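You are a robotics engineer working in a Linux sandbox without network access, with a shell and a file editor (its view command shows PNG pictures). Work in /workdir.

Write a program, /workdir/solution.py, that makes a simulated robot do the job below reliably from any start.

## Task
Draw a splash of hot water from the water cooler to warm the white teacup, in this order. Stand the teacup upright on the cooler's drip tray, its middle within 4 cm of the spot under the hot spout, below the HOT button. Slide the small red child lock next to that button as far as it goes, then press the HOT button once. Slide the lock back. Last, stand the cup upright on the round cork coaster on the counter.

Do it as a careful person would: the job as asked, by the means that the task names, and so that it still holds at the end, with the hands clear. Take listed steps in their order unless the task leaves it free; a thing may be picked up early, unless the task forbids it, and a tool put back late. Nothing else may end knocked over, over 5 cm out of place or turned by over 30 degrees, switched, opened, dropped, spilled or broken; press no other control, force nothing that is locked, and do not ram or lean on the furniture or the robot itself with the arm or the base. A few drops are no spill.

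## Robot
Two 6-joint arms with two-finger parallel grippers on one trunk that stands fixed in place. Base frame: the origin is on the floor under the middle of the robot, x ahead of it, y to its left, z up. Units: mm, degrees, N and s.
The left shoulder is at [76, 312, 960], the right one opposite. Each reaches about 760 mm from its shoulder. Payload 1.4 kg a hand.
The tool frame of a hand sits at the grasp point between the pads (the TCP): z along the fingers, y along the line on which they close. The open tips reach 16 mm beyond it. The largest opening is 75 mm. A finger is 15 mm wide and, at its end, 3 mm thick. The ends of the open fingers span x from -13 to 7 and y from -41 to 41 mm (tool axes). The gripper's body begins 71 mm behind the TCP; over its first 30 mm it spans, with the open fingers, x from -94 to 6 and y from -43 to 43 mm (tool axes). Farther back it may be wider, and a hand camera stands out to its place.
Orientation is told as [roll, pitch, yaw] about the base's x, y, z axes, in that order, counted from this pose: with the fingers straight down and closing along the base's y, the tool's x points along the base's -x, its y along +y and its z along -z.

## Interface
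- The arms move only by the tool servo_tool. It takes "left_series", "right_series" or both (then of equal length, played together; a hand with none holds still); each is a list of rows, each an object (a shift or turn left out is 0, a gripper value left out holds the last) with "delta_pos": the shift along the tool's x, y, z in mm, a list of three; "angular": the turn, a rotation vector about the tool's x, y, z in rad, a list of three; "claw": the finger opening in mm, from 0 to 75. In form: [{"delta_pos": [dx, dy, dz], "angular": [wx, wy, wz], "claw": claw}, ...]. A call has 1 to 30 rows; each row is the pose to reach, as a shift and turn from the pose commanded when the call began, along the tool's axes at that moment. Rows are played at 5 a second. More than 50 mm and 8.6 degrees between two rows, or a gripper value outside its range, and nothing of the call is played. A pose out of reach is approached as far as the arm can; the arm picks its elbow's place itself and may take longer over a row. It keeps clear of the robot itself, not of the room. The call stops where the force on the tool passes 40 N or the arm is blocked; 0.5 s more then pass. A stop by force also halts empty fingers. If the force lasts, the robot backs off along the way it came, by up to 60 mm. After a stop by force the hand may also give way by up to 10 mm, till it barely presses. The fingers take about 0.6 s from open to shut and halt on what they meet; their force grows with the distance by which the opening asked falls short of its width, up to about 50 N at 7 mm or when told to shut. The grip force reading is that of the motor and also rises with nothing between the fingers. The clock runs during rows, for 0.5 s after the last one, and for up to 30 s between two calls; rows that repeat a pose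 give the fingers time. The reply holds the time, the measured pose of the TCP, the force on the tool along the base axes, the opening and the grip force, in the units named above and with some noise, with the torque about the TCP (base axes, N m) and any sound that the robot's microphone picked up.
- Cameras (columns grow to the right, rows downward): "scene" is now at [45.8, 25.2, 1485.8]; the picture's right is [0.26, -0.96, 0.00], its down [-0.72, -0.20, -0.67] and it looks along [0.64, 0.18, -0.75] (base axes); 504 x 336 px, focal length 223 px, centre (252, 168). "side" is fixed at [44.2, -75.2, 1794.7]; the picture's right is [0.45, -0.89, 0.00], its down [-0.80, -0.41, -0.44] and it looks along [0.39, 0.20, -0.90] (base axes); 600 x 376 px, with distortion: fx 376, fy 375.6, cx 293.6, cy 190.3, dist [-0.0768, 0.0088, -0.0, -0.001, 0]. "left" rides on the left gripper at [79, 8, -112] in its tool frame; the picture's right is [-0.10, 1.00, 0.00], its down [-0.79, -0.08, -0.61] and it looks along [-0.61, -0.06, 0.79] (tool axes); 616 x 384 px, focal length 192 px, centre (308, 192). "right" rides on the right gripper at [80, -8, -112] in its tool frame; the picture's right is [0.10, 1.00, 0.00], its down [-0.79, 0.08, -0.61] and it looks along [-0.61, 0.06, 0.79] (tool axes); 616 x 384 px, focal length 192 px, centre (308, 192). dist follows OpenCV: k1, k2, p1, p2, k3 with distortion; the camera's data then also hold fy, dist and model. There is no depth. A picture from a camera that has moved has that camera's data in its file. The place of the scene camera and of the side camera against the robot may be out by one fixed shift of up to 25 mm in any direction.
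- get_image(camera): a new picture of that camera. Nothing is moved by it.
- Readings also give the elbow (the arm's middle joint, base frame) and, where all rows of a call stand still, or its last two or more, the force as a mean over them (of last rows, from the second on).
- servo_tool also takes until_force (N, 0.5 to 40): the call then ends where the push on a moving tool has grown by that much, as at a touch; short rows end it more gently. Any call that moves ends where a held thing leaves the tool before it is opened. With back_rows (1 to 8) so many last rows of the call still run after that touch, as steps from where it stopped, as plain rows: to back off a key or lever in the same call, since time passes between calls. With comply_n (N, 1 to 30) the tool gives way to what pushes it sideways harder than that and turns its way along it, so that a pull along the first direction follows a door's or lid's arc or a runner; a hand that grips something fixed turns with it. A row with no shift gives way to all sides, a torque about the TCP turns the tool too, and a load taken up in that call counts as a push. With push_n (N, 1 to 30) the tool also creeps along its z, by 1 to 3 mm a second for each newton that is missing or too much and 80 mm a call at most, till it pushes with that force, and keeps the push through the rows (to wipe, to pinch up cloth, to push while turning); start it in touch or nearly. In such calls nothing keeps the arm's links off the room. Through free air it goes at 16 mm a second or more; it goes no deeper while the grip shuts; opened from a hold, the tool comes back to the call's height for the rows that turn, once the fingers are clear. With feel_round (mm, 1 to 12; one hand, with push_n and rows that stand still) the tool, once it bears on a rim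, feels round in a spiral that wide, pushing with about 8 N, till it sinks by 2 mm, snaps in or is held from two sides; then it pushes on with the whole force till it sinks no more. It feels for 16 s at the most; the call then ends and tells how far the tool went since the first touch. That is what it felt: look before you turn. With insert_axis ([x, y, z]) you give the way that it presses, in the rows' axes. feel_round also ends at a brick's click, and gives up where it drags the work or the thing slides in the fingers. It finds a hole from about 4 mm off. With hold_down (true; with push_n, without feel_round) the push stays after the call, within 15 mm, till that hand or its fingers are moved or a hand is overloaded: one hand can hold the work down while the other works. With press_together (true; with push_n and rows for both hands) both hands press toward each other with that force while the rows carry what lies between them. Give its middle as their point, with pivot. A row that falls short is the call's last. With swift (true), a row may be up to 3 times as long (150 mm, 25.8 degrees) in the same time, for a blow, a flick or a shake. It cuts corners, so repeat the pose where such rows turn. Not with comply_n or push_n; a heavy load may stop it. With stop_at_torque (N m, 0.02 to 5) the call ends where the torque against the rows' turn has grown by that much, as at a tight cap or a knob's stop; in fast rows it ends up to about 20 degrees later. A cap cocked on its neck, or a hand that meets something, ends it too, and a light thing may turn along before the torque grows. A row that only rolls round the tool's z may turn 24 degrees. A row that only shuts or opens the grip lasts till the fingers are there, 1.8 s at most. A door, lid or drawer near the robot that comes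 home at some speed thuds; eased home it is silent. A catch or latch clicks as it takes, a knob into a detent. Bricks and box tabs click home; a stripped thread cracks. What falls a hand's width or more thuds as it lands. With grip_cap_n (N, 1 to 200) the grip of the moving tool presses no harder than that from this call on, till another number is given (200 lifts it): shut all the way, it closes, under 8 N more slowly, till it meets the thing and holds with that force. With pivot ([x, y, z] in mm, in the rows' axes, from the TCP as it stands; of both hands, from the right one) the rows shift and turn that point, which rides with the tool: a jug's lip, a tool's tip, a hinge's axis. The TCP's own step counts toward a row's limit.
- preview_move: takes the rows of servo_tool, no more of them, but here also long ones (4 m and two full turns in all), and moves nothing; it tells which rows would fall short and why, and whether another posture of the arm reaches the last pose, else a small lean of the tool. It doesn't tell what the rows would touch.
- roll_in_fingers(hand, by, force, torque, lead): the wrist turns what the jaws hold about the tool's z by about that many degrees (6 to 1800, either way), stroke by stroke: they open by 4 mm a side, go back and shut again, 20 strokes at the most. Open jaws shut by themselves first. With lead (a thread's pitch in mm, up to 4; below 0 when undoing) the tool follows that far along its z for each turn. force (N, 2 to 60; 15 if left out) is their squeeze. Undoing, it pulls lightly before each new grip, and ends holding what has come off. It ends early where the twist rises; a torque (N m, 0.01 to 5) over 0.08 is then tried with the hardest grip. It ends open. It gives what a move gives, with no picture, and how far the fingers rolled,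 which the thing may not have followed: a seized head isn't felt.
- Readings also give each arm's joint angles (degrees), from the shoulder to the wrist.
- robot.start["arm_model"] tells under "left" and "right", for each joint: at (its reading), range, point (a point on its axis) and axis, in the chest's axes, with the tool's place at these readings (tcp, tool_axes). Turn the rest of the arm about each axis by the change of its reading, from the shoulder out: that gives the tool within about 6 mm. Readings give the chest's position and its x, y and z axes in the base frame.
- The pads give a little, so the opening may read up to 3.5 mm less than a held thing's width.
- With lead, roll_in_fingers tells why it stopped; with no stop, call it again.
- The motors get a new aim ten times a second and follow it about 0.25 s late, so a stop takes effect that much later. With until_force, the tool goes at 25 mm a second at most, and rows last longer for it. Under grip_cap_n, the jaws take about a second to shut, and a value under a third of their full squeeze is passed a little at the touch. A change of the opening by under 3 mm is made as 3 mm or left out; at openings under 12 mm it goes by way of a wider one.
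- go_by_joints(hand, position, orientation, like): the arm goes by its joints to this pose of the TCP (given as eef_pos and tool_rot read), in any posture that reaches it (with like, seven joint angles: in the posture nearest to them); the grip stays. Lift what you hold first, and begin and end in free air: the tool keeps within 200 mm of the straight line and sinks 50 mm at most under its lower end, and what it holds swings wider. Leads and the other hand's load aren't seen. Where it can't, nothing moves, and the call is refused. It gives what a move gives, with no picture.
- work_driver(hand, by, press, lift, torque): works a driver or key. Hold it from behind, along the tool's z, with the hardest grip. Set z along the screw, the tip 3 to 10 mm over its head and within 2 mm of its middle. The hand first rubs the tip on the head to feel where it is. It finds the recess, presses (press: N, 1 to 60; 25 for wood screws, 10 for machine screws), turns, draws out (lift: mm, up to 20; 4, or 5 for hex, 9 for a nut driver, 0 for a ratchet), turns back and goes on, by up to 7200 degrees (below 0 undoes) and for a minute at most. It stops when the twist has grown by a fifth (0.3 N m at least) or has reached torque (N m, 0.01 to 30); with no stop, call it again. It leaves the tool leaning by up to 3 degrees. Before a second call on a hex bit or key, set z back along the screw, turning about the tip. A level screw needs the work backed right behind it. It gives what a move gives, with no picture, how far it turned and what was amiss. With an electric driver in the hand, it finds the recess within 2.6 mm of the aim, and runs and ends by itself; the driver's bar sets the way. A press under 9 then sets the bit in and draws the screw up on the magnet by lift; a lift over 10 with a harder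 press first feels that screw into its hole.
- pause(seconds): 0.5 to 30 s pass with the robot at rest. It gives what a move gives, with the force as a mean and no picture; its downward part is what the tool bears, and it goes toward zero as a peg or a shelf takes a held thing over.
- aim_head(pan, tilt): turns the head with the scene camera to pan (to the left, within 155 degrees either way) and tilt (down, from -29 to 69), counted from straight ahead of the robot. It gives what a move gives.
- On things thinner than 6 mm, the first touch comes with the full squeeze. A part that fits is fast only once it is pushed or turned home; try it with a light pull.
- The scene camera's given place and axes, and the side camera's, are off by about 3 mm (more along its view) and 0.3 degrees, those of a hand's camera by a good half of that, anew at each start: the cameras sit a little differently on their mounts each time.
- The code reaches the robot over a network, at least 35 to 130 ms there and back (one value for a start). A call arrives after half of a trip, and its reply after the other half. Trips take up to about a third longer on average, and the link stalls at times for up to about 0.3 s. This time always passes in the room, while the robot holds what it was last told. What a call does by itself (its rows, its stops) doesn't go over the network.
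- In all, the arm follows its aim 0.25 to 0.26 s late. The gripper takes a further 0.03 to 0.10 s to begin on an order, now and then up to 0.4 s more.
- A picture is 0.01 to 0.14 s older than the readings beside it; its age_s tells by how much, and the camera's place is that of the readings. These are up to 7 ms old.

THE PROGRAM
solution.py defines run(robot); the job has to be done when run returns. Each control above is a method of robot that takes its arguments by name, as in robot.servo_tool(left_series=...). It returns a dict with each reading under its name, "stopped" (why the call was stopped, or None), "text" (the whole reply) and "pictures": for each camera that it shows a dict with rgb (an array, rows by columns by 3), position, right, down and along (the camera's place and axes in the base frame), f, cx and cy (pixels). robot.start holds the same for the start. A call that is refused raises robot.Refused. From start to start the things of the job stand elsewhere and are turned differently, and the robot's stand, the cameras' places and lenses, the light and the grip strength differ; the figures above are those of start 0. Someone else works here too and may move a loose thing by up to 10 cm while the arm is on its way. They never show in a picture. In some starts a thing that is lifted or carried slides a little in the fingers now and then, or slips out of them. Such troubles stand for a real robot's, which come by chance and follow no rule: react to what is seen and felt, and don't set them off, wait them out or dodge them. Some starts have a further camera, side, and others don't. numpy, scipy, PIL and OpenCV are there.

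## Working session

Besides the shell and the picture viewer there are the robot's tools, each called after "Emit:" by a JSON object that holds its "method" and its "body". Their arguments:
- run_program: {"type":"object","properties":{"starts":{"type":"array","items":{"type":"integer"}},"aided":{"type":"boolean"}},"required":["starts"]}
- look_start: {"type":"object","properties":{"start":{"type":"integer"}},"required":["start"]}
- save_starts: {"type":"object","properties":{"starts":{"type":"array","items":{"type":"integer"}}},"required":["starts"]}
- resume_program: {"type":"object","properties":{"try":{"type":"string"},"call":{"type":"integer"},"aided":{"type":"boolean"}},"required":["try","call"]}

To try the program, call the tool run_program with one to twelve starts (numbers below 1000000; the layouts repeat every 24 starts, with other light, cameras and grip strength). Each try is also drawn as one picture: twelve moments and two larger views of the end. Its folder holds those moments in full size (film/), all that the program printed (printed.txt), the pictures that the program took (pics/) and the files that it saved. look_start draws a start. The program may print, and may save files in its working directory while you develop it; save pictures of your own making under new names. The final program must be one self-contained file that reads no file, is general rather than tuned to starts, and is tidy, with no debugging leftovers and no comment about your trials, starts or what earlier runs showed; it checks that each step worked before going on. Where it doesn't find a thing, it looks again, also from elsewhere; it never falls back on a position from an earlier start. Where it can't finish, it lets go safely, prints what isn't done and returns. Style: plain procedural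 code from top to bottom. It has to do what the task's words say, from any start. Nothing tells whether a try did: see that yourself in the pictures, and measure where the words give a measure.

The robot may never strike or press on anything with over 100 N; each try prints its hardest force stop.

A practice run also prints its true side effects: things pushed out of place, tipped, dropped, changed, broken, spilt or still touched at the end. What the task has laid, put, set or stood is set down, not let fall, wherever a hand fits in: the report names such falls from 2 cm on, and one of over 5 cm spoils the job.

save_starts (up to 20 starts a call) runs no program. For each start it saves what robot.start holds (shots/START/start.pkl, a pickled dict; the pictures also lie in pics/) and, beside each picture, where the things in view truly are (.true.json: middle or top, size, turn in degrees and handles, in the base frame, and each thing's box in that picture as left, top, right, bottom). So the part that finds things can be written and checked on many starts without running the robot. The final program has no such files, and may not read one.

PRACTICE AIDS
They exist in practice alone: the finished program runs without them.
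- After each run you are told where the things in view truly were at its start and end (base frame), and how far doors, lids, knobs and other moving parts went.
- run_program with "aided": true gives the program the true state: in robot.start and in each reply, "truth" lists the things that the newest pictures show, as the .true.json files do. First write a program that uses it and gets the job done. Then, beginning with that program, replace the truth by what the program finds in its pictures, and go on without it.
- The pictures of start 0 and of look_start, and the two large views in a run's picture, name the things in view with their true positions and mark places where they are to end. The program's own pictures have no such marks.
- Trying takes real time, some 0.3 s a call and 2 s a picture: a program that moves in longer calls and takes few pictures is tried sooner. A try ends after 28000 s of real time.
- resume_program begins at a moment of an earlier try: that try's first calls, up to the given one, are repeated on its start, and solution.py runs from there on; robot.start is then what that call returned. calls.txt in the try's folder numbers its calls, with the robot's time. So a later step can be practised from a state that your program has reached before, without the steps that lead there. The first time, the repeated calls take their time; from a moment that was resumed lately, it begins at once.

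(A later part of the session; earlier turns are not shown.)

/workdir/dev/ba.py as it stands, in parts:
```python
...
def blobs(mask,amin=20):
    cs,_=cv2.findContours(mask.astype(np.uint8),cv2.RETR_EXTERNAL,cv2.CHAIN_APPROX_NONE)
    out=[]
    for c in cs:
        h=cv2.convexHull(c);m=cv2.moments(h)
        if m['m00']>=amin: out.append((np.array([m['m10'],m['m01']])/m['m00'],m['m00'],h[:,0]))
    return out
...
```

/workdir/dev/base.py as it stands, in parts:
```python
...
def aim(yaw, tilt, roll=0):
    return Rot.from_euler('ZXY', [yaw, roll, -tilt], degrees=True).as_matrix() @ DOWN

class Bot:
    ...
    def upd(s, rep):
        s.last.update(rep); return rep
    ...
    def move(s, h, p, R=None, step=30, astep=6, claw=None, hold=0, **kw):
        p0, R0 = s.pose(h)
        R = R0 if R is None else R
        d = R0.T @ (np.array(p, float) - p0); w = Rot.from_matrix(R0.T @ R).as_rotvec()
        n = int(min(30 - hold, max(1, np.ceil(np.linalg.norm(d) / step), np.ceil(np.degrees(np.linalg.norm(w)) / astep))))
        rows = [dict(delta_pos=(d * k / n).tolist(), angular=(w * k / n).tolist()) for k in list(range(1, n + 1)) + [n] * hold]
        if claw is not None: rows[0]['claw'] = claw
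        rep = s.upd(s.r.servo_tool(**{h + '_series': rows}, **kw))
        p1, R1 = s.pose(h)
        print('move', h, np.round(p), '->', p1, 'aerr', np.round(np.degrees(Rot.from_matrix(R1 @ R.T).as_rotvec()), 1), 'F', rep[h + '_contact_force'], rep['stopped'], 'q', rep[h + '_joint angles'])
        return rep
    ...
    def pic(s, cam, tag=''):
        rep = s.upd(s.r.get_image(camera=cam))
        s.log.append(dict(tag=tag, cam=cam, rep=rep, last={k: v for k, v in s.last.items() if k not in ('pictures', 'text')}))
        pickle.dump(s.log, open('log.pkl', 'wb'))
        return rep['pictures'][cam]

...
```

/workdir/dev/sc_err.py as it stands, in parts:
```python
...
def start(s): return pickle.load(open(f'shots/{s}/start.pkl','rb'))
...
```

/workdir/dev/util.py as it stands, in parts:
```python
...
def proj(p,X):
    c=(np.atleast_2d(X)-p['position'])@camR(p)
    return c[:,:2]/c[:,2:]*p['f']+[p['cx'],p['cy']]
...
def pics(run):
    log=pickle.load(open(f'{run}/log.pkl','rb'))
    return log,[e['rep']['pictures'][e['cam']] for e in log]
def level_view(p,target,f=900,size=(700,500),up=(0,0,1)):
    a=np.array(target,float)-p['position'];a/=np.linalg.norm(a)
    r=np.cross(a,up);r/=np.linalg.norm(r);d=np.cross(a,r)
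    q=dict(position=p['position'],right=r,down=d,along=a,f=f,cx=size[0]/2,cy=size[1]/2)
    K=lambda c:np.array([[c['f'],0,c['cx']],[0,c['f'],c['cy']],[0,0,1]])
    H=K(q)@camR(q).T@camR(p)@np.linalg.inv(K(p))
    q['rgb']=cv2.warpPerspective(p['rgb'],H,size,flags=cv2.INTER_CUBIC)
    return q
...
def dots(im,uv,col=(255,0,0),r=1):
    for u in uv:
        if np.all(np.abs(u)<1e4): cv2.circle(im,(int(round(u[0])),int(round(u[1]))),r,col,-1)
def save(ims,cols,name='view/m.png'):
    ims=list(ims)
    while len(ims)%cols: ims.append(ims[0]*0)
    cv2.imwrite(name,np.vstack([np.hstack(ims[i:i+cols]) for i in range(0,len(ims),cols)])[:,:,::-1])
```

View /workdir/view/m.png

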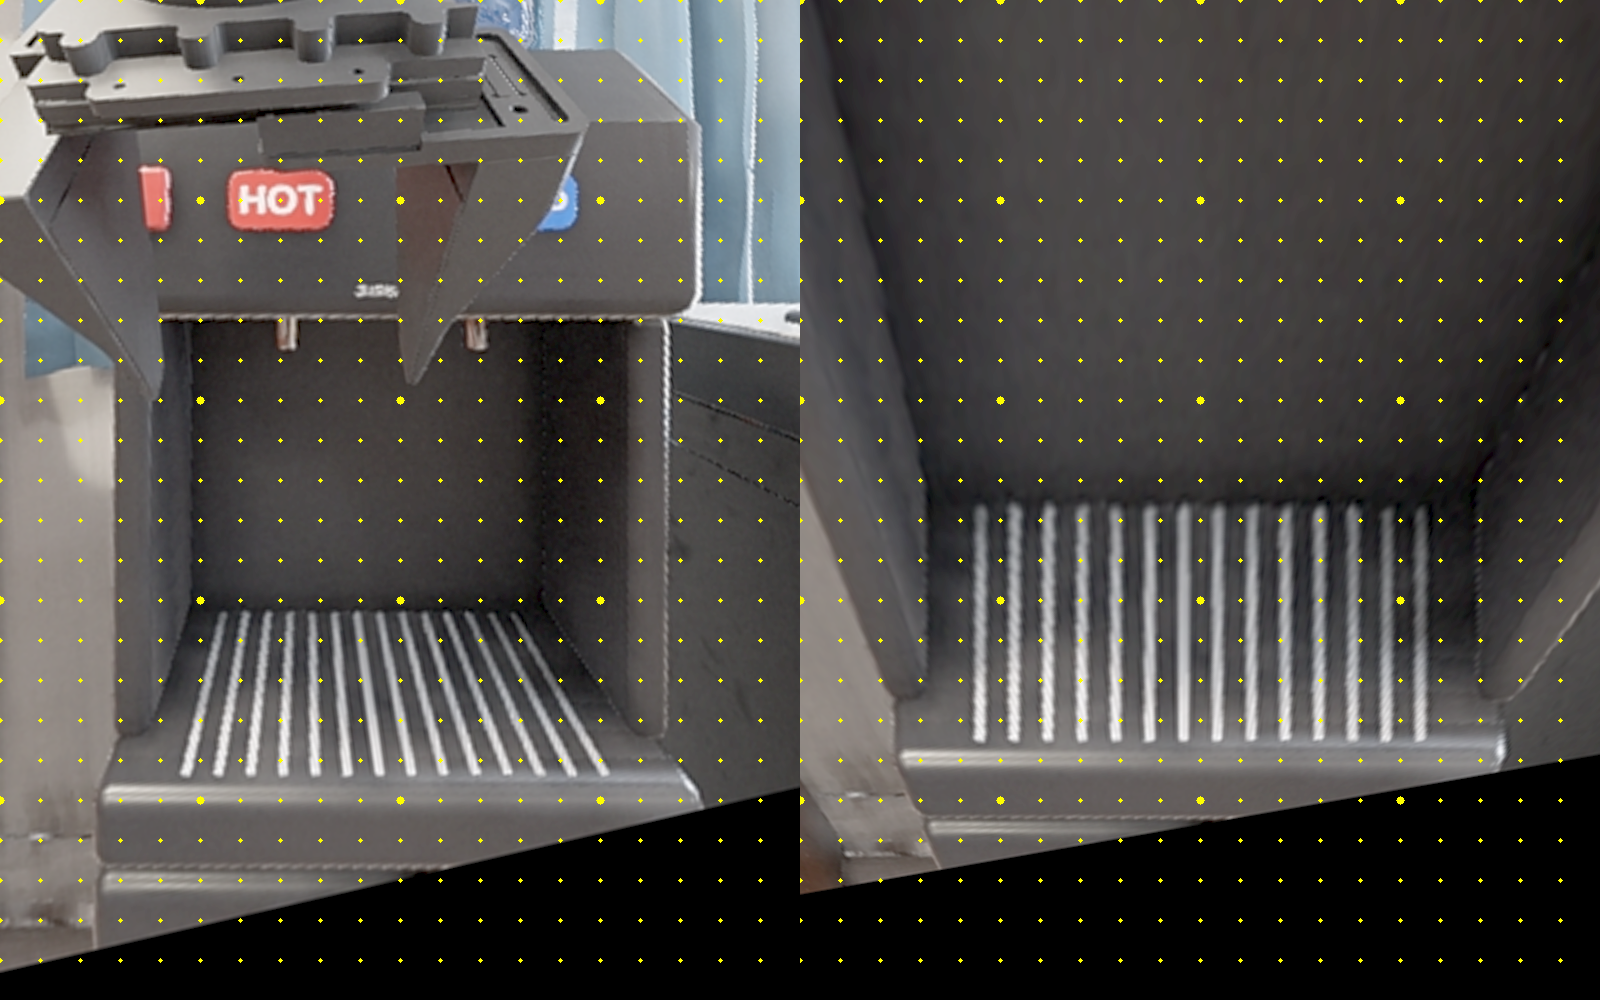

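```bash
cd /workdir; cat > dev/e3.py <<'E'
def run(robot):
    b = Bot(robot)
    T = {t['name']: t for t in robot.start['truth']}
    hot = np.array(T['water cooler hot button']['handles'][0]); ax = T['water cooler hot button']['axis']
    yawc = np.degrees(np.arctan2(ax[1], ax[0])); C = Rot.from_euler('z', yawc, degrees=True).as_matrix()
    def go(h, p, R, tag=None, cam=None, claw=None):
        b.move(h, p, R, claw=claw); b.move(h, p, R)
        if tag is not None: b.pic(cam or h, tag)
    go('right', hot + C @ [-125, -40, 50], aim(yawc, 35), 'front')
    go('right', hot + C @ [-70, 65, 0], aim(yawc + 10, 75), 'lock', claw=40)
    go('right', hot + C @ [-90, -40, -100], aim(yawc + 5, 50))
    go('right', hot + C @ [-30, -40, -190], aim(yawc + 5, 52, 9), 'tray')
    go('right', hot + C @ [-150, -150, -100], aim(yawc - 10, 40))
    c = T['teacup']; a = np.radians(c['yaw']); rim = np.array(c['centre']) + [-13 * np.cos(a), -13 * np.sin(a), 31]
    mid = (rim + hot) / 2
    b.upd(robot.aim_head(pan=np.degrees(np.arctan2(mid[1], mid[0])), tilt=48)); b.pic('scene', 'scene')
    h = 'left' if rim[1] > 0 else 'right'
    if h == 'right': go('right', [300, -400, 1030], aim(-20, 40))
    d = rim[:2] - [60, 300 if h == 'left' else -300]; psi = np.degrees(np.arctan2(d[1], d[0])); H = Rot.from_euler('z', psi, degrees=True).as_matrix()
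    s = -1 if np.sin(a - np.radians(psi)) > 0 else 1
    go(h, rim + H @ [-30, 0, 80], aim(psi, 32), 'far', claw=45)
    go(h, rim + H @ [0, 41 * s, 35], aim(psi, 45, -9 * s), 'hover')
    k = np.array(T['cork coaster']['centre']); d = k[:2] - [60, 300 if h == 'left' else -300]; psi = np.degrees(np.arctan2(d[1], d[0])); H = Rot.from_euler('z', psi, degrees=True).as_matrix()
    go(h, k + H @ [-50, 0, 140], aim(psi, 35), 'coaster')
E
cat dev/base.py dev/e3.py | sed "s/^        print('move'/        if rep['stopped'] or np.linalg.norm(p1-p)>12: print('move'/" > solution.py
```

```text
(no output)
```

Emit:
{"method": "run_program", "body": {"starts": [24,26,27,28,30,35,40,44], "aided": true}}

```text
start 24: the program ran to its end; ended at 23 s after 24 calls; force stops 0; side effects: none; picture: runs/007_start24/film.png
truly, at the start (base frame, mm): teacup middle [387.0, 227.0, 941.0], turned -80.0 degrees; tray under the hot spout top [585.0, -230.0, 600.0], turned -90.0 degrees; water cooler child lock middle [512.0, -165.0, 900.0], slid to -0.0 (shut 0.0, open 22.0); water cooler hot button middle [516.0, -230.0, 900.0], slid to -0.0 (shut 0.0, open 3.0); cork coaster middle [527.0, 378.0, 913.0], turned 36.0 degrees; water bill envelope middle [465.0, 550.0, 911.0], turned 20.0 degrees; power bill envelope middle [495.0, 570.0, 914.0], turned -10.0 degrees; dishwasher start button middle [316.0, 681.0, 815.0], slid to -0.0 (shut 0.0, open 3.0); dishwasher cancel button middle [316.0, 751.0, 815.0], slid to -0.0 (shut 0.0, open 3.0); end cabinet drawer middle [518.0, 379.0, 776.0], slid to 0.0 (shut 0.0, open 420.0); empty five-gallon jug middle [690.0, -300.0, 1242.0], turned 0.0 degrees
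truly, at the end (base frame, mm): teacup middle [387.0, 227.0, 941.0], turned -80.0 degrees; tray under the hot spout top [585.0, -230.0, 600.0], turned -90.0 degrees; water cooler child lock middle [512.0, -165.0, 900.0], slid to -0.0 (shut 0.0, open 22.0); water cooler hot button middle [516.0, -230.0, 900.0], slid to -0.0 (shut 0.0, open 3.0); cork coaster middle [527.0, 378.0, 913.0], turned 36.0 degrees; water cooler cold button middle [516.0, -350.0, 900.0], slid to -0.0 (shut 0.0, open 3.0); water bill envelope middle [465.0, 550.0, 911.0], turned 20.0 degrees; power bill envelope middle [495.0, 570.0, 914.0], turned -10.0 degrees; end cabinet drawer middle [518.0, 379.0, 776.0], slid to 0.0 (shut 0.0, open 420.0); canister lid middle [810.0, 360.0, 1082.0], turned 0.0 degrees; steel canister middle [810.0, 360.0, 985.0], turned -90.0 degrees; tin pail middle [810.0, 360.0, 1192.0], turned -30.0 degrees; box of water filters middle [625.0, 745.0, 1030.0], turned 8.0 degrees
truly, parts that move: water cooler child lock slides from 0 (shut) to 22 (open) mm: -0 at the start, -0 to -0 on the way, -0 at the end; water cooler hot button slides from 0 (shut) to 3 (open) mm: -0 at the start, -0 to -0 on the way, -0 at the end; dishwasher start button slides from 0 (shut) to 3 (open) mm: -0 at the start, -0 to -0 on the way, -0 at the end; dishwasher cancel button slides from 0 (shut) to 3 (open) mm: -0 at the start, -0 to -0 on the way, -0 at the end; end cabinet drawer slides from 0 (shut) to 420 (open) mm: 0 at the start, 0 to 0 on the way, 0 at the end; water cooler cold button slides from 0 (shut) to 3 (open) mm: -0 at the start, -0 to -0 on the way, -0 at the end; water cooler door turns from 0 (shut) to 100 (open) degrees: 0 at the start, 0 to 0 on the way, 0 at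 the end

start 26: the program ran to its end; ended at 23 s after 24 calls; force stops 0; side effects: none; picture: runs/007_start26/film.png
truly, at the start (base frame, mm): teacup middle [490.0, 311.0, 941.0], turned 170.0 degrees; tray under the hot spout top [585.0, -180.0, 600.0], turned -90.0 degrees; water cooler child lock middle [512.0, -115.0, 900.0], slid to -0.0 (shut 0.0, open 22.0); water cooler hot button middle [516.0, -180.0, 900.0], slid to -0.0 (shut 0.0, open 3.0); cork coaster middle [366.0, 494.0, 913.0], turned 137.0 degrees; water cooler cold button middle [516.0, -300.0, 900.0], slid to -0.0 (shut 0.0, open 3.0); water bill envelope middle [510.0, 655.0, 911.0], turned 20.0 degrees; dishwasher start button middle [316.0, 731.0, 815.0], slid to -0.0 (shut 0.0, open 3.0); end cabinet drawer middle [518.0, 429.0, 776.0], slid to 0.0 (shut 0.0, open 420.0); power bill envelope middle [540.0, 675.0, 914.0], turned -10.0 degrees; dishwasher cancel button middle [316.0, 801.0, 815.0], slid to -0.0 (shut 0.0, open 3.0); empty five-gallon jug middle [690.0, -250.0, 1242.0], turned 0.0 degrees
truly, at the end (base frame, mm): teacup middle [490.0, 311.0, 941.0], turned 170.0 degrees; tray under the hot spout top [585.0, -180.0, 600.0], turned -90.0 degrees; water cooler child lock middle [512.0, -115.0, 900.0], slid to -0.0 (shut 0.0, open 22.0); water cooler hot button middle [516.0, -180.0, 900.0], slid to -0.0 (shut 0.0, open 3.0); cork coaster middle [366.0, 494.0, 913.0], turned 137.0 degrees; water cooler cold button middle [516.0, -300.0, 900.0], slid to -0.0 (shut 0.0, open 3.0); water bill envelope middle [510.0, 655.0, 911.0], turned 20.0 degrees; power bill envelope middle [540.0, 675.0, 914.0], turned -10.0 degrees; end cabinet drawer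 middle [518.0, 429.0, 776.0], slid to 0.0 (shut 0.0, open 420.0); dishwasher start button middle [316.0, 731.0, 815.0], slid to -0.0 (shut 0.0, open 3.0); dishwasher cancel button middle [316.0, 801.0, 815.0], slid to -0.0 (shut 0.0, open 3.0)
truly, parts that move: water cooler child lock slides from 0 (shut) to 22 (open) mm: -0 at the start, -0 to -0 on the way, -0 at the end; water cooler hot button slides from 0 (shut) to 3 (open) mm: -0 at the start, -0 to -0 on the way, -0 at the end; water cooler cold button slides from 0 (shut) to 3 (open) mm: -0 at the start, -0 to -0 on the way, -0 at the end; dishwasher start button slides from 0 (shut) to 3 (open) mm: -0 at the start, -0 to -0 on the way, -0 at the end; end cabinet drawer slides from 0 (shut) to 420 (open) mm: 0 at the start, 0 to 0 on the way, 0 at the end; dishwasher cancel button slides from 0 (shut) to 3 (open) mm: -0 at the start, -0 to -0 on the way, -0 at the end; water cooler door turns from 0 (shut) to 100 (open) degrees: 0 at the start, 0 to 0 on the way, 0 at the end

start 27: the program ran to its end; ended at 23 s after 24 calls; force stops 0; side effects: none; picture: runs/007_start27/film.png
truly, at the start (base frame, mm): teacup middle [564.0, 272.0, 941.0], turned 6.0 degrees; tray under the hot spout top [585.0, -180.0, 600.0], turned -90.0 degrees; water cooler child lock middle [512.0, -115.0, 900.0], slid to -0.0 (shut 0.0, open 22.0); water cooler hot button middle [516.0, -180.0, 900.0], slid to -0.0 (shut 0.0, open 3.0); cork coaster middle [455.0, 441.0, 913.0], turned 176.0 degrees; water cooler cold button middle [516.0, -300.0, 900.0], slid to -0.0 (shut 0.0, open 3.0); dishwasher start button middle [316.0, 731.0, 815.0], slid to -0.0 (shut 0.0, open 3.0); water bill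 envelope middle [547.0, 600.0, 911.0], turned 20.0 degrees; end cabinet drawer middle [518.0, 429.0, 776.0], slid to 0.0 (shut 0.0, open 420.0); power bill envelope middle [577.0, 620.0, 914.0], turned -10.0 degrees; dishwasher cancel button middle [316.0, 801.0, 815.0], slid to -0.0 (shut 0.0, open 3.0); empty five-gallon jug middle [690.0, -250.0, 1242.0], turned 0.0 degrees
truly, at the end (base frame, mm): teacup middle [653.0, 312.0, 941.0], turned 7.0 degrees; tray under the hot spout top [585.0, -180.0, 600.0], turned -90.0 degrees; water cooler child lock middle [512.0, -115.0, 900.0], slid to -0.0 (shut 0.0, open 22.0); water cooler hot button middle [516.0, -180.0, 900.0], slid to -0.0 (shut 0.0, open 3.0); cork coaster middle [455.0, 441.0, 913.0], turned 176.0 degrees; water cooler cold button middle [516.0, -300.0, 900.0], slid to -0.0 (shut 0.0, open 3.0); water bill envelope middle [547.0, 600.0, 911.0], turned 20.0 degrees; power bill envelope middle [577.0, 620.0, 914.0], turned -10.0 degrees; end cabinet drawer middle [518.0, 429.0, 776.0], slid to 0.0 (shut 0.0, open 420.0); dishwasher start button middle [316.0, 731.0, 815.0], slid to -0.0 (shut 0.0, open 3.0); canister lid middle [810.0, 410.0, 1082.0], turned 0.0 degrees; steel canister middle [810.0, 410.0, 985.0], turned -90.0 degrees; tin pail middle [810.0, 410.0, 1192.0], turned -30.0 degrees
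truly, parts that move: water cooler child lock slides from 0 (shut) to 22 (open) mm: -0 at the start, -0 to -0 on the way, -0 at the end; water cooler hot button slides from 0 (shut) to 3 (open) mm: -0 at the start, -0 to -0 on the way, -0 at the end; water cooler cold button slides from 0 (shut) to 3 (open) mm: -0 at the start, -0 to -0 on the way, -0 at the end; dishwasher start button slides from 0 (shut) to 3 (open) mm: -0 at the start, -0 to -0 on the way, -0 at the end; end cabinet drawer slides from 0 (shut) to 420 (open) mm: 0 at the start, 0 to 0 on the way, 0 at the end; dishwasher cancel button slides from 0 (shut) to 3 (open) mm: -0 at the start, -0 to -0 on the way, -0 at the end; water cooler door turns from 0 (shut) to 100 (open) degrees: 0 at the start, 0 to 0 on the way, 0 at the end

start 28: the program ran to its end; ended at 22 s after 24 calls; force stops 0; side effects: none; picture: runs/007_start28/film.png
truly, at the start (base frame, mm): teacup middle [361.0, 267.0, 941.0], turned 94.0 degrees; tray under the hot spout top [585.0, -230.0, 600.0], turned -90.0 degrees; water cooler child lock middle [512.0, -165.0, 900.0], slid to -0.0 (shut 0.0, open 22.0); water cooler hot button middle [516.0, -230.0, 900.0], slid to -0.0 (shut 0.0, open 3.0); cork coaster middle [576.0, 243.0, 913.0], turned -52.0 degrees; dishwasher start button middle [316.0, 681.0, 815.0], slid to -0.0 (shut 0.0, open 3.0); water bill envelope middle [568.0, 550.0, 911.0], turned 20.0 degrees; dishwasher cancel button middle [316.0, 751.0, 815.0], slid to -0.0 (shut 0.0, open 3.0); end cabinet drawer middle [518.0, 379.0, 776.0], slid to 0.0 (shut 0.0, open 420.0); power bill envelope middle [598.0, 570.0, 914.0], turned -10.0 degrees; empty five-gallon jug middle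 [690.0, -300.0, 1242.0], turned 0.0 degrees
truly, at the end (base frame, mm): teacup middle [361.0, 267.0, 941.0], turned 94.0 degrees; tray under the hot spout top [585.0, -230.0, 600.0], turned -90.0 degrees; water cooler child lock middle [512.0, -165.0, 900.0], slid to -0.0 (shut 0.0, open 22.0); water cooler hot button middle [516.0, -230.0, 900.0], slid to -0.0 (shut 0.0, open 3.0); cork coaster middle [576.0, 243.0, 913.0], turned -52.0 degrees; water cooler cold button middle [516.0, -350.0, 900.0], slid to -0.0 (shut 0.0, open 3.0); canister lid middle [810.0, 360.0, 1082.0], turned 0.0 degrees; end cabinet drawer middle [518.0, 379.0, 776.0], slid to 0.0 (shut 0.0, open 420.0); steel canister middle [810.0, 360.0, 985.0], turned -90.0 degrees; tin pail middle [810.0, 360.0, 1192.0], turned -30.0 degrees; water bill envelope middle [568.0, 550.0, 911.0], turned 20.0 degrees; power bill envelope middle [598.0, 570.0, 914.0], turned -10.0 degrees
truly, parts that move: water cooler child lock slides from 0 (shut) to 22 (open) mm: -0 at the start, -0 to -0 on the way, -0 at the end; water cooler hot button slides from 0 (shut) to 3 (open) mm: -0 at the start, -0 to -0 on the way, -0 at the end; dishwasher start button slides from 0 (shut) to 3 (open) mm: -0 at the start, -0 to -0 on the way, -0 at the end; dishwasher cancel button slides from 0 (shut) to 3 (open) mm: -0 at the start, -0 to -0 on the way, -0 at the end; end cabinet drawer slides from 0 (shut) to 420 (open) mm: 0 at the start, 0 to 0 on the way, 0 at the end; water cooler cold button slides from 0 (shut) to 3 (open) mm: -0 at the start, -0 to -0 on the way, -0 at the end; water cooler door turns from 0 (shut) to 100 (open) degrees: 0 at the start, 0 to 0 on the way, 0 at the end

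start 30: the program ran to its end; ended at 22 s after 24 calls; force stops 0; side effects: none; picture: runs/007_start30/film.png
truly, at the start (base frame, mm): teacup middle [429.0, 207.0, 941.0], turned -81.0 degrees; tray under the hot spout top [585.0, -230.0, 600.0], turned -90.0 degrees; water cooler child lock middle [512.0, -165.0, 900.0], slid to -0.0 (shut 0.0, open 22.0); water cooler hot button middle [516.0, -230.0, 900.0], slid to -0.0 (shut 0.0, open 3.0); cork coaster middle [420.0, 417.0, 913.0], turned 134.0 degrees; dishwasher start button middle [316.0, 681.0, 815.0], slid to -0.0 (shut 0.0, open 3.0); water bill envelope middle [510.0, 583.0, 911.0], turned 20.0 degrees; power bill envelope middle [540.0, 603.0, 914.0], turned -10.0 degrees; dishwasher cancel button middle [316.0, 751.0, 815.0], slid to -0.0 (shut 0.0, open 3.0); end cabinet drawer middle [518.0, 379.0, 776.0], slid to 0.0 (shut 0.0, open 420.0); empty five-gallon jug middle [690.0, -300.0, 1242.0], turned 0.0 degrees
truly, at the end (base frame, mm): teacup middle [429.0, 207.0, 941.0], turned -81.0 degrees; tray under the hot spout top [585.0, -230.0, 600.0], turned -90.0 degrees; water cooler child lock middle [512.0, -165.0, 900.0], slid to -0.0 (shut 0.0, open 22.0); water cooler hot button middle [516.0, -230.0, 900.0], slid to -0.0 (shut 0.0, open 3.0); cork coaster middle [420.0, 417.0, 913.0], turned 134.0 degrees; water cooler cold button middle [516.0, -350.0, 900.0], slid to -0.0 (shut 0.0, open 3.0); water bill envelope middle [510.0, 583.0, 911.0], turned 20.0 degrees; power bill envelope middle [540.0, 603.0, 914.0], turned -10.0 degrees; end cabinet drawer middle [518.0, 379.0, 776.0], slid to 0.0 (shut 0.0, open 420.0); canister lid middle [810.0, 360.0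, 1082.0], turned 0.0 degrees
truly, parts that move: water cooler child lock slides from 0 (shut) to 22 (open) mm: -0 at the start, -0 to -0 on the way, -0 at the end; water cooler hot button slides from 0 (shut) to 3 (open) mm: -0 at the start, -0 to -0 on the way, -0 at the end; dishwasher start button slides from 0 (shut) to 3 (open) mm: -0 at the start, -0 to -0 on the way, -0 at the end; dishwasher cancel button slides from 0 (shut) to 3 (open) mm: -0 at the start, -0 to -0 on the way, -0 at the end; end cabinet drawer slides from 0 (shut) to 420 (open) mm: 0 at the start, 0 to 0 on the way, 0 at the end; water cooler cold button slides from 0 (shut) to 3 (open) mm: -0 at the start, -0 to -0 on the way, -0 at the end; water cooler door turns from 0 (shut) to 100 (open) degrees: 0 at the start, 0 to 0 on the way, 0 at the end

start 35: the program ran to its end; ended at 22 s after 24 calls; force stops 0; side effects: none; picture: runs/007_start35/film.png
truly, at the start (base frame, mm): teacup middle [417.0, 390.0, 941.0], turned 13.0 degrees; tray under the hot spout top [585.0, -180.0, 600.0], turned -90.0 degrees; water cooler child lock middle [512.0, -115.0, 900.0], slid to -0.0 (shut 0.0, open 22.0); water cooler hot button middle [516.0, -180.0, 900.0], slid to -0.0 (shut 0.0, open 3.0); cork coaster middle [598.0, 512.0, 913.0], turned 84.0 degrees; water cooler cold button middle [516.0, -300.0, 900.0], slid to -0.0 (shut 0.0, open 3.0); dishwasher start button middle [316.0, 731.0, 815.0], slid to -0.0 (shut 0.0, open 3.0); water bill envelope middle [510.0, 678.0, 911.0], turned 20.0 degrees; end cabinet drawer middle [518.0, 429.0, 776.0], slid to 0.0 (shut 0.0, open 420.0); power bill envelope middle [540.0, 698.0, 914.0], turned -10.0 degrees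; dishwasher cancel button middle [316.0, 801.0, 815.0], slid to -0.0 (shut 0.0, open 3.0); empty five-gallon jug middle [690.0, -250.0, 1242.0], turned 0.0 degrees
truly, at the end (base frame, mm): teacup middle [417.0, 390.0, 941.0], turned 13.0 degrees; tray under the hot spout top [585.0, -180.0, 600.0], turned -90.0 degrees; water cooler child lock middle [512.0, -115.0, 900.0], slid to -0.0 (shut 0.0, open 22.0); water cooler hot button middle [516.0, -180.0, 900.0], slid to -0.0 (shut 0.0, open 3.0); cork coaster middle [598.0, 512.0, 913.0], turned 84.0 degrees; water cooler cold button middle [516.0, -300.0, 900.0], slid to -0.0 (shut 0.0, open 3.0); water bill envelope middle [510.0, 678.0, 911.0], turned 20.0 degrees; power bill envelope middle [540.0, 698.0, 914.0], turned -10.0 degrees; canister lid middle [810.0, 410.0, 1082.0], turned 0.0 degrees; end cabinet drawer middle [518.0, 429.0, 776.0], slid to 0.0 (shut 0.0, open 420.0); steel canister middle [810.0, 410.0, 985.0], turned -90.0 degrees; tin pail middle [810.0, 410.0, 1192.0], turned -30.0 degrees; box of water filters middle [670.0, 873.0, 1030.0], turned 8.0 degrees; dishwasher start button middle [316.0, 731.0, 815.0], slid to -0.0 (shut 0.0, open 3.0)
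truly, parts that move: water cooler child lock slides from 0 (shut) to 22 (open) mm: -0 at the start, -0 to -0 on the way, -0 at the end; water cooler hot button slides from 0 (shut) to 3 (open) mm: -0 at the start, -0 to -0 on the way, -0 at the end; water cooler cold button slides from 0 (shut) to 3 (open) mm: -0 at the start, -0 to -0 on the way, -0 at the end; dishwasher start button slides from 0 (shut) to 3 (open) mm: -0 at the start, -0 to -0 on the way, -0 at the end; end cabinet drawer slides from 0 (shut) to 420 (open) mm: 0 at the start, 0 to 0 on the way, 0 at the end; dishwasher cancel button slides from 0 (shut) to 3 (open) mm: -0 at the start, -0 to -0 on the way, -0 at the end; water cooler door turns from 0 (shut) to 100 (open) degrees: 0 at the start, 0 to 0 on the way, 0 at the end

start 40: the program ran to its end; ended at 25 s after 24 calls; force stops 0; side effects: none; picture: runs/007_start40/film.png
truly, at the start (base frame, mm): teacup middle [335.0, 280.0, 941.0], turned -1.0 degrees; tray under the hot spout top [585.0, -180.0, 600.0], turned -90.0 degrees; water cooler child lock middle [512.0, -115.0, 900.0], slid to -0.0 (shut 0.0, open 22.0); water cooler hot button middle [516.0, -180.0, 900.0], slid to -0.0 (shut 0.0, open 3.0); cork coaster middle [541.0, 450.0, 913.0], turned 57.0 degrees; water cooler cold button middle [516.0, -300.0, 900.0], slid to -0.0 (shut 0.0, open 3.0); dishwasher start button middle [316.0, 731.0, 815.0], slid to -0.0 (shut 0.0, open 3.0); water bill envelope middle [510.0, 672.0, 911.0], turned 20.0 degrees; end cabinet drawer middle [518.0, 429.0, 776.0], slid to 0.0 (shut 0.0, open 420.0); power bill envelope middle [540.0, 692.0, 914.0], turned -10.0 degrees; dishwasher cancel button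 middle [316.0, 801.0, 815.0], slid to -0.0 (shut 0.0, open 3.0); empty five-gallon jug middle [690.0, -250.0, 1242.0], turned 0.0 degrees
truly, at the end (base frame, mm): teacup middle [335.0, 280.0, 941.0], turned -1.0 degrees; tray under the hot spout top [585.0, -180.0, 600.0], turned -90.0 degrees; water cooler child lock middle [512.0, -115.0, 900.0], slid to -0.0 (shut 0.0, open 22.0); water cooler hot button middle [516.0, -180.0, 900.0], slid to -0.0 (shut 0.0, open 3.0); cork coaster middle [541.0, 450.0, 913.0], turned 57.0 degrees; water cooler cold button middle [516.0, -300.0, 900.0], slid to -0.0 (shut 0.0, open 3.0); water bill envelope middle [510.0, 672.0, 911.0], turned 20.0 degrees; end cabinet drawer middle [518.0, 429.0, 776.0], slid to 0.0 (shut 0.0, open 420.0); power bill envelope middle [540.0, 692.0, 914.0], turned -10.0 degrees; canister lid middle [810.0, 410.0, 1082.0], turned 0.0 degrees; steel canister middle [810.0, 410.0, 985.0], turned -90.0 degrees; tin pail middle [810.0, 410.0, 1192.0], turned -30.0 degrees
truly, parts that move: water cooler child lock slides from 0 (shut) to 22 (open) mm: -0 at the start, -0 to -0 on the way, -0 at the end; water cooler hot button slides from 0 (shut) to 3 (open) mm: -0 at the start, -0 to -0 on the way, -0 at the end; water cooler cold button slides from 0 (shut) to 3 (open) mm: -0 at the start, -0 to -0 on the way, -0 at the end; dishwasher start button slides from 0 (shut) to 3 (open) mm: -0 at the start, -0 to -0 on the way, -0 at the end; end cabinet drawer slides from 0 (shut) to 420 (open) mm: 0 at the start, 0 to 0 on the way, 0 at the end; dishwasher cancel button slides from 0 (shut) to 3 (open) mm: -0 at the start, -0 to -0 on the way, -0 at the end; water cooler door turns from 0 (shut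) to 100 (open) degrees: 0 at the start, 0 to 0 on the way, 0 at the end

start 44: the program ran to its end; ended at 27 s after 26 calls; force stops 0; side effects: none; picture: runs/007_start44/film.png
truly, at the start (base frame, mm): teacup middle [436.0, -293.0, 941.0], turned 118.0 degrees; tray under the hot spout top [286.0, -753.0, 600.0], turned -135.0 degrees; water cooler child lock middle [281.0, -656.0, 900.0], slid to -0.0 (shut 0.0, open 22.0); water cooler hot button middle [238.0, -704.0, 900.0], slid to -0.0 (shut 0.0, open 3.0); cork coaster middle [600.0, -142.0, 913.0], turned 140.0 degrees; water cooler cold button middle [153.0, -789.0, 900.0], slid to -0.0 (shut 0.0, open 3.0); dishwasher start button middle [740.0, 81.0, 815.0], slid to -0.0 (shut 0.0, open 3.0); dishwasher cancel button middle [790.0, 131.0, 815.0], slid to -0.0 (shut 0.0, open 3.0)
truly, at the end (base frame, mm): teacup middle [436.0, -293.0, 941.0], turned 118.0 degrees; tray under the hot spout top [286.0, -753.0, 600.0], turned -135.0 degrees; water cooler child lock middle [281.0, -656.0, 900.0], slid to -0.0 (shut 0.0, open 22.0); water cooler hot button middle [238.0, -704.0, 900.0], slid to -0.0 (shut 0.0, open 3.0); cork coaster middle [600.0, -142.0, 913.0], turned 140.0 degrees; water bill envelope middle [815.0, -119.0, 911.0], turned -25.0 degrees; end cabinet drawer middle [670.0, -275.0, 776.0], slid to 0.0 (shut 0.0, open 420.0); power bill envelope middle [850.0, -126.0, 914.0], turned -55.0 degrees; dishwasher start button middle [740.0, 81.0, 815.0], slid to -0.0 (shut 0.0, open 3.0); dishwasher cancel button middle [790.0, 131.0, 815.0], slid to -0.0 (shut 0.0, open 3.0)
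truly, parts that move: water cooler child lock slides from 0 (shut) to 22 (open) mm: -0 at the start, -0 to -0 on the way, -0 at the end; water cooler hot button slides from 0 (shut) to 3 (open) mm: -0 at the start, -0 to -0 on the way, -0 at the end; water cooler cold button slides from 0 (shut) to 3 (open) mm: -0 at the start, -0 to -0 on the way, -0 at the end; dishwasher start button slides from 0 (shut) to 3 (open) mm: -0 at the start, -0 to -0 on the way, -0 at the end; dishwasher cancel button slides from 0 (shut) to 3 (open) mm: -0 at the start, -0 to -0 on the way, -0 at the end; water cooler door turns from 0 (shut) to 100 (open) degrees: 0 at the start, 0 to 0 on the way, 0 at the end; end cabinet drawer slides from 0 (shut) to 420 (open) mm: 0 at the start, 0 to 0 on the way, 0 at the end
move right [  23. -702.  800.] -> [  27.1 -695.4  788.7] aerr [ 1.4 -0.9  0.4] F [0.4, -1.7, -4.1] None q [-102.9, 27.4, 0.0, 123.2, 1.7, 60.8, -40.3]
```

```bash
cd /workdir; python3 - <<'E'
import sys; sys.path.insert(0,'dev')
from util import *
ims=[]
for s in (24,26,27,28,30,35,40,44):
    log,P=pics(f'runs/007_start{s}')
    row=[]
    for e,p in zip(log,P):
        if e['tag'] in('far','hover','front','tray'):
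            im=p['rgb'][::-1,::-1][110:,120:500].copy(); cv2.putText(im,f"{s} {e['tag']}",(5,20),0,0.6,(255,255,0),2); row.append(im)
    ims+=row
save(ims[:24],4)
E
```

```text
(no output)
```

View /workdir/view/m.png

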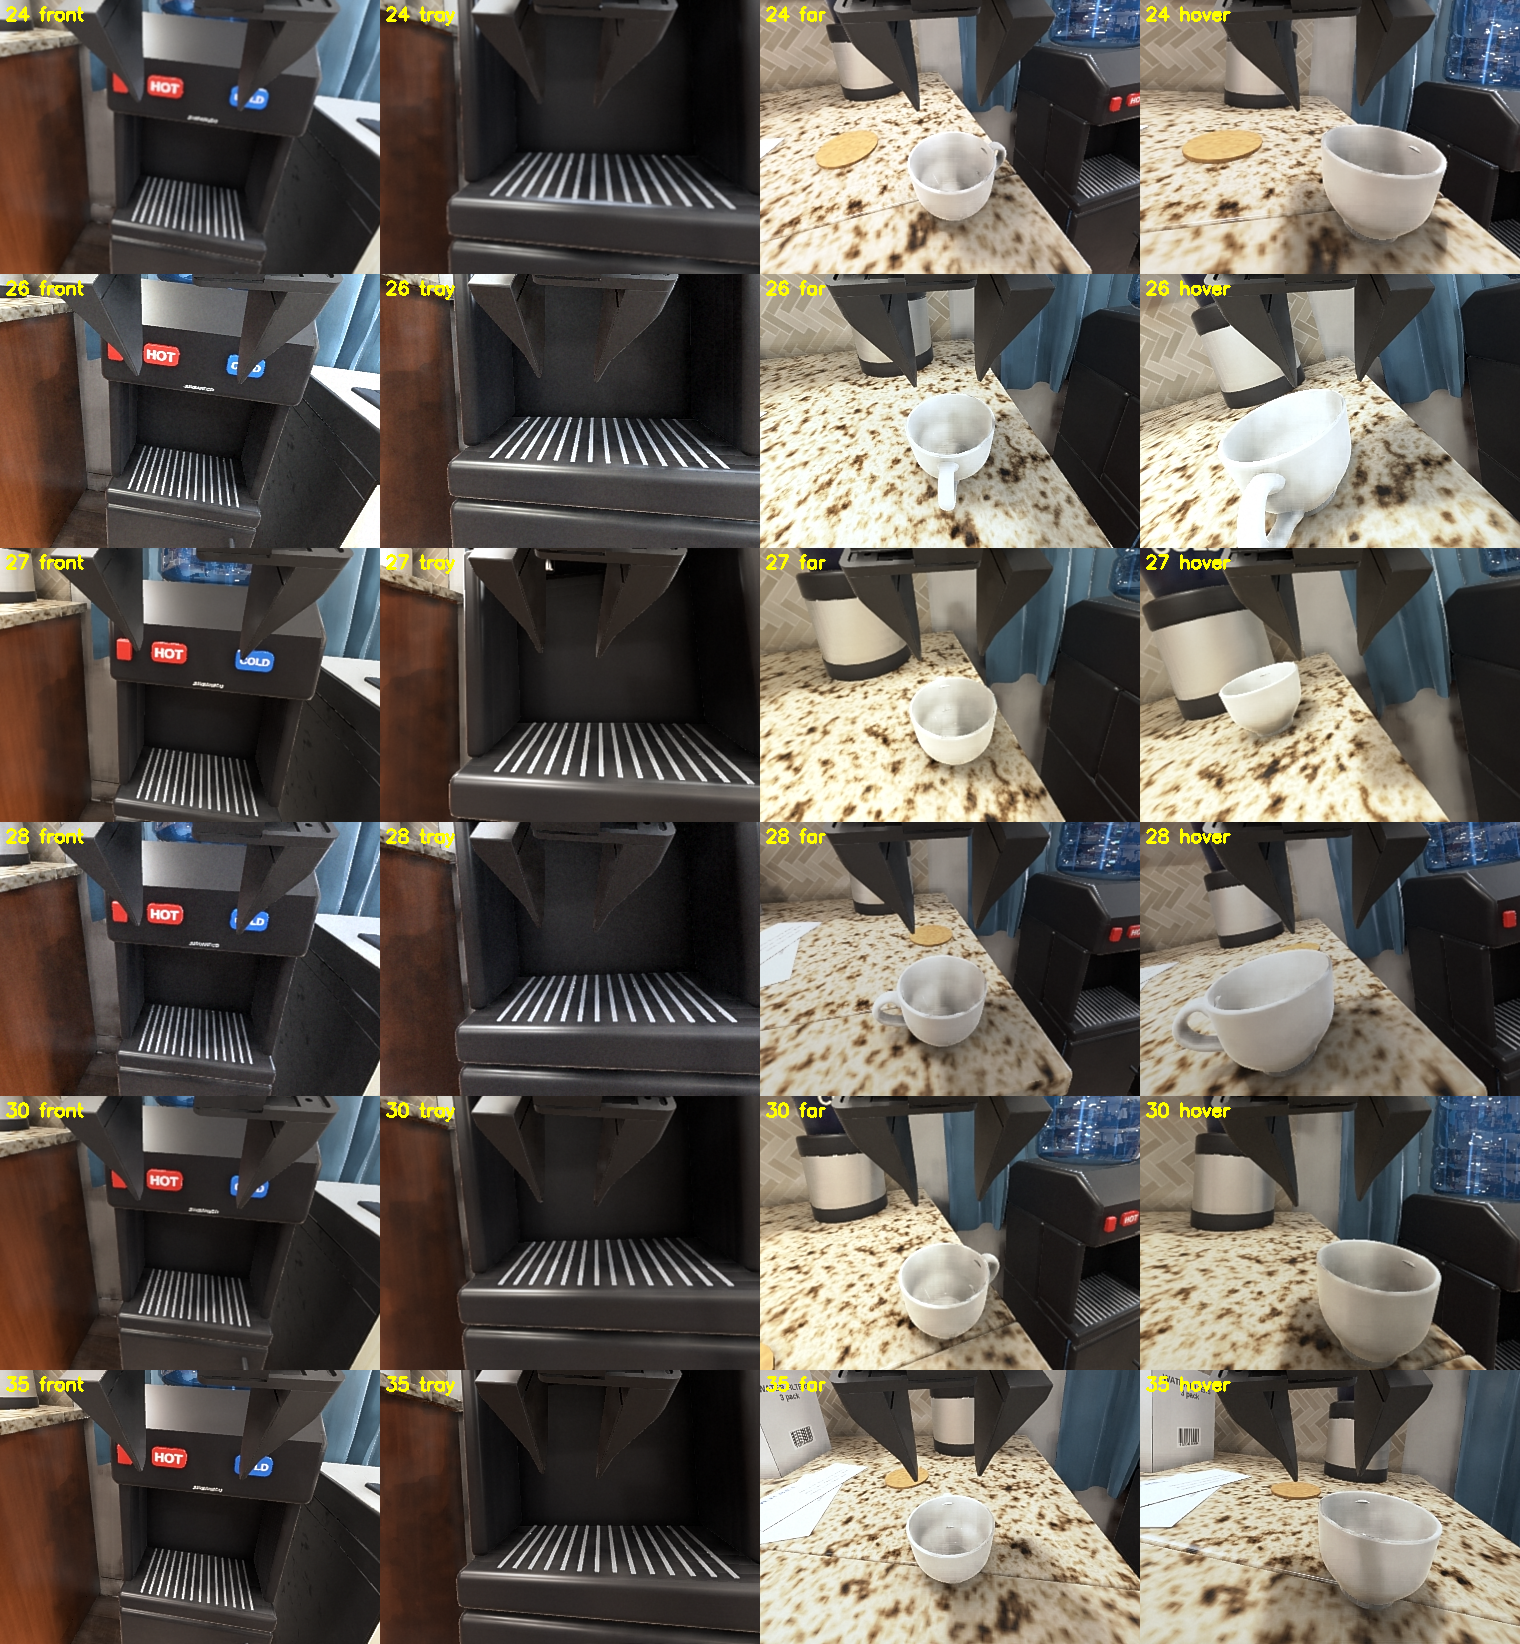

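```bash
cd /workdir; cat > dev/data.py <<'E'
import sys,json,glob,os; sys.path.insert(0,'/workdir/dev')
from util import *
def rim_of(T):
    c=T['teacup'];a=np.radians(c['yaw'])
    return np.array(c['centre'])+[-13*np.cos(a),-13*np.sin(a),31],c['yaw']
def hand_items(tags=('far','hover','scene'),pat='runs/007_*'):
    for run in sorted(glob.glob(pat)):
        log,P=pics(run)
        for e,p in zip(log,P):
            if e['tag'] in tags:
                T={t['name']:t for t in e['rep']['truth']}
                yield run[-2:]+e['tag'],p,T,e
def scene_items():
    for s in sorted(map(int,os.listdir('shots'))):
        d=pickle.load(open(f'shots/{s}/start.pkl','rb'))
        T={x['name']:x for x in json.load(open(f'shots/{s}/pics/000_scene.true.json'))['things']}
        yield str(s),d['pictures']['scene'],T,d
E
python3 - <<'E'
import sys; sys.path.insert(0,'dev')
from data import *
ims=[]
its=list(hand_items(('hover',)))+list(scene_items())[:16]
for n,p,T,e in its:
    rim,yaw=rim_of(T)
    d=np.linalg.norm(rim-p['position'])
    q=level_view(p,rim-[0,0,25],f=d*1.0,size=(190,150))
    f=cv2.GaussianBlur(q['rgb'].astype(np.float32),(0,0),0.8)
    y=(f[...,0]+f[...,1]-2*f[...,2])/(f.sum(2)+30)
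    g=np.clip(128+y*700,0,255).astype(np.uint8)
    ims+=[q['rgb'],np.dstack([g]*3)]
save(ims,8)
E
```

```text
(no output)
```

View /workdir/view/m.png

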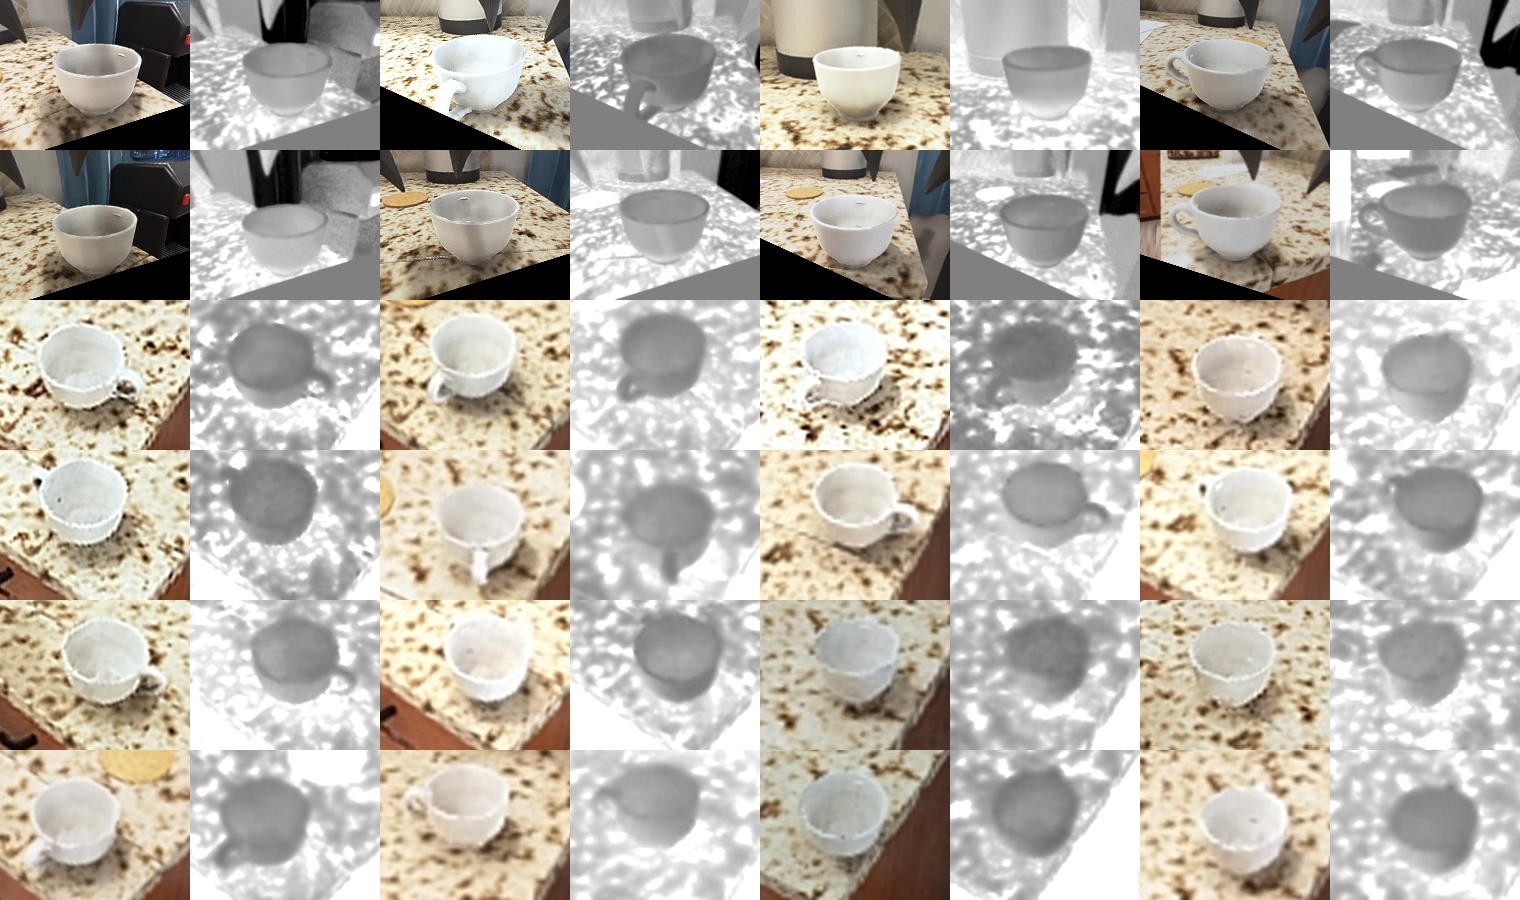

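```bash
cd /workdir; cat > dev/grille.py <<'E'
import sys; sys.path.insert(0,'dev')
from data import *
from base import rot_of
from scipy.optimize import least_squares
np.set_printoptions(precision=1,suppress=True,linewidth=150)
G=np.array([[17,-60+113,-300],[132,-60+113,-300],[132,-60-113,-300],[17,-60-113,-300]],float)
def corners(p,W,margin=70):
    gr=cv2.GaussianBlur(p['rgb'].min(2),(0,0),0.6)
    uv=proj(p,W); pitch=np.linalg.norm(uv[0]-uv[3])/13
    k=int(pitch)|1
    th=cv2.morphologyEx(gr,cv2.MORPH_TOPHAT,np.ones((1,k),np.uint8))
    roi=np.zeros(gr.shape,np.uint8); cv2.fillConvexPoly(roi,uv.astype(np.int32),1); roi=cv2.dilate(roi,np.ones((51,51),np.uint8))
    lvl=np.percentile(th[roi>0],97)
    m=((th>0.35*lvl)&(roi>0)).astype(np.uint8)
    m=cv2.morphologyEx(m,cv2.MORPH_CLOSE,np.ones((1,k+2),np.uint8))
    m=cv2.morphologyEx(m,cv2.MORPH_OPEN,np.ones((5,5),np.uint8))
    cs,_=cv2.findContours(m,cv2.RETR_EXTERNAL,cv2.CHAIN_APPROX_NONE)
    c=max(cs,key=cv2.contourArea)
    q=cv2.approxPolyN(cv2.convexHull(c).astype(np.float32),4).reshape(4,2)
    d=q-q.mean(0);e=uv-uv.mean(0)
    return q[np.argmin(np.linalg.norm(e[:,None]-d[None],axis=2),1)],m
if __name__=='__main__':
  ims=[]
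  for n,p,T,e in hand_items(('front','tray')):
    hot=np.array(T['water cooler hot button']['handles'][0]);ax=T['water cooler hot button']['axis'];C=Rot.from_euler('z',np.arctan2(ax[1],ax[0])).as_matrix()
    W=hot+G@C.T;tcp=np.array(e['last']['right_eef_pos'])
    q,m=corners(p,W)
    def cam(x):
        E=Rot.from_rotvec(C@np.radians(x[:3])).as_matrix();c=dict(p);c['position']=tcp+C@x[3:]+E@(p['position']-tcp)
        for k in('right','down','along'):c[k]=E@p[k]
        return c
    hp=None
    if 'front' in n:
        from ba import blobs
        f=p['rgb'].astype(float);r,g,b=f[...,0],f[...,1],f[...,2]
        B=blobs((r>1.9*g)&(r>1.7*b)&(r>90)&(b>0.7*g),150);hp=min(B,key=lambda c:np.linalg.norm(c[0]-proj(p,hot)[0])-c[1]/20)[0]
    s=least_squares(lambda x:np.r_[(proj(cam(x),W)-q).ravel(),x[:3]/6,x[3:]/15,[] if hp is None else 2*(proj(cam(x),hot)[0]-hp)],np.zeros(6))
    print(n,s.x,np.abs(s.fun[:8]).max().round(1))
    im=p['rgb'].copy();dots(im,q,(0,255,0),2);ims.append(im[::-1,::-1][180:,150:550])
  save(ims,4)
E
python3 dev/grille.py
```

```text
24front [-2.8  0.9  0.9  5.3  1.8 -4. ] 0.6
24tray [-2.3 -0.2  2.1 -0.9 -2.  -4.1] 4.0
26front [-3.   1.   0.2 -3.7 -4.5 -9. ] 0.5
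26tray [-2.8  2.6 -1.9  3.6  3.  -9.7] 1.7
27front [-0.1 -3.9  0.4  2.2  6.5  6.6] 1.6
27tray [-1.8 -3.7 -0.6  1.2  9.1 13.4] 2.0
28front [-0.   0.1  0.2 -0.4  0.2 -1.2] 0.9
28tray [ 0.8 -0.6  2.9 -2.9 -5.7 -2. ] 3.6
30front [-0.2  2.4  0.1 -0.5 -0.7 -7.4] 0.5
30tray [-0.   2.6 -0.4  0.2  3.3 -7.3] 1.4
35front [-0.6 -0.6  1.5 -4.8  2.2 -2.5] 0.5
35tray [-0.  -1.5  5.8 -7.3 -8.7 -0.7] 6.7
40front [ 0.7  3.4 -2.9  0.  -2.9 -9.5] 2.0
40tray [ 1.4  4.8 -3.7  2.7  2.9 -9.9] 2.9
44front [  0.4   1.8   2.8   2.3  10.1 -10.7] 0.7
44tray [  1.4   0.1   5.8  -4.    1.2 -10.6] 5.7
```

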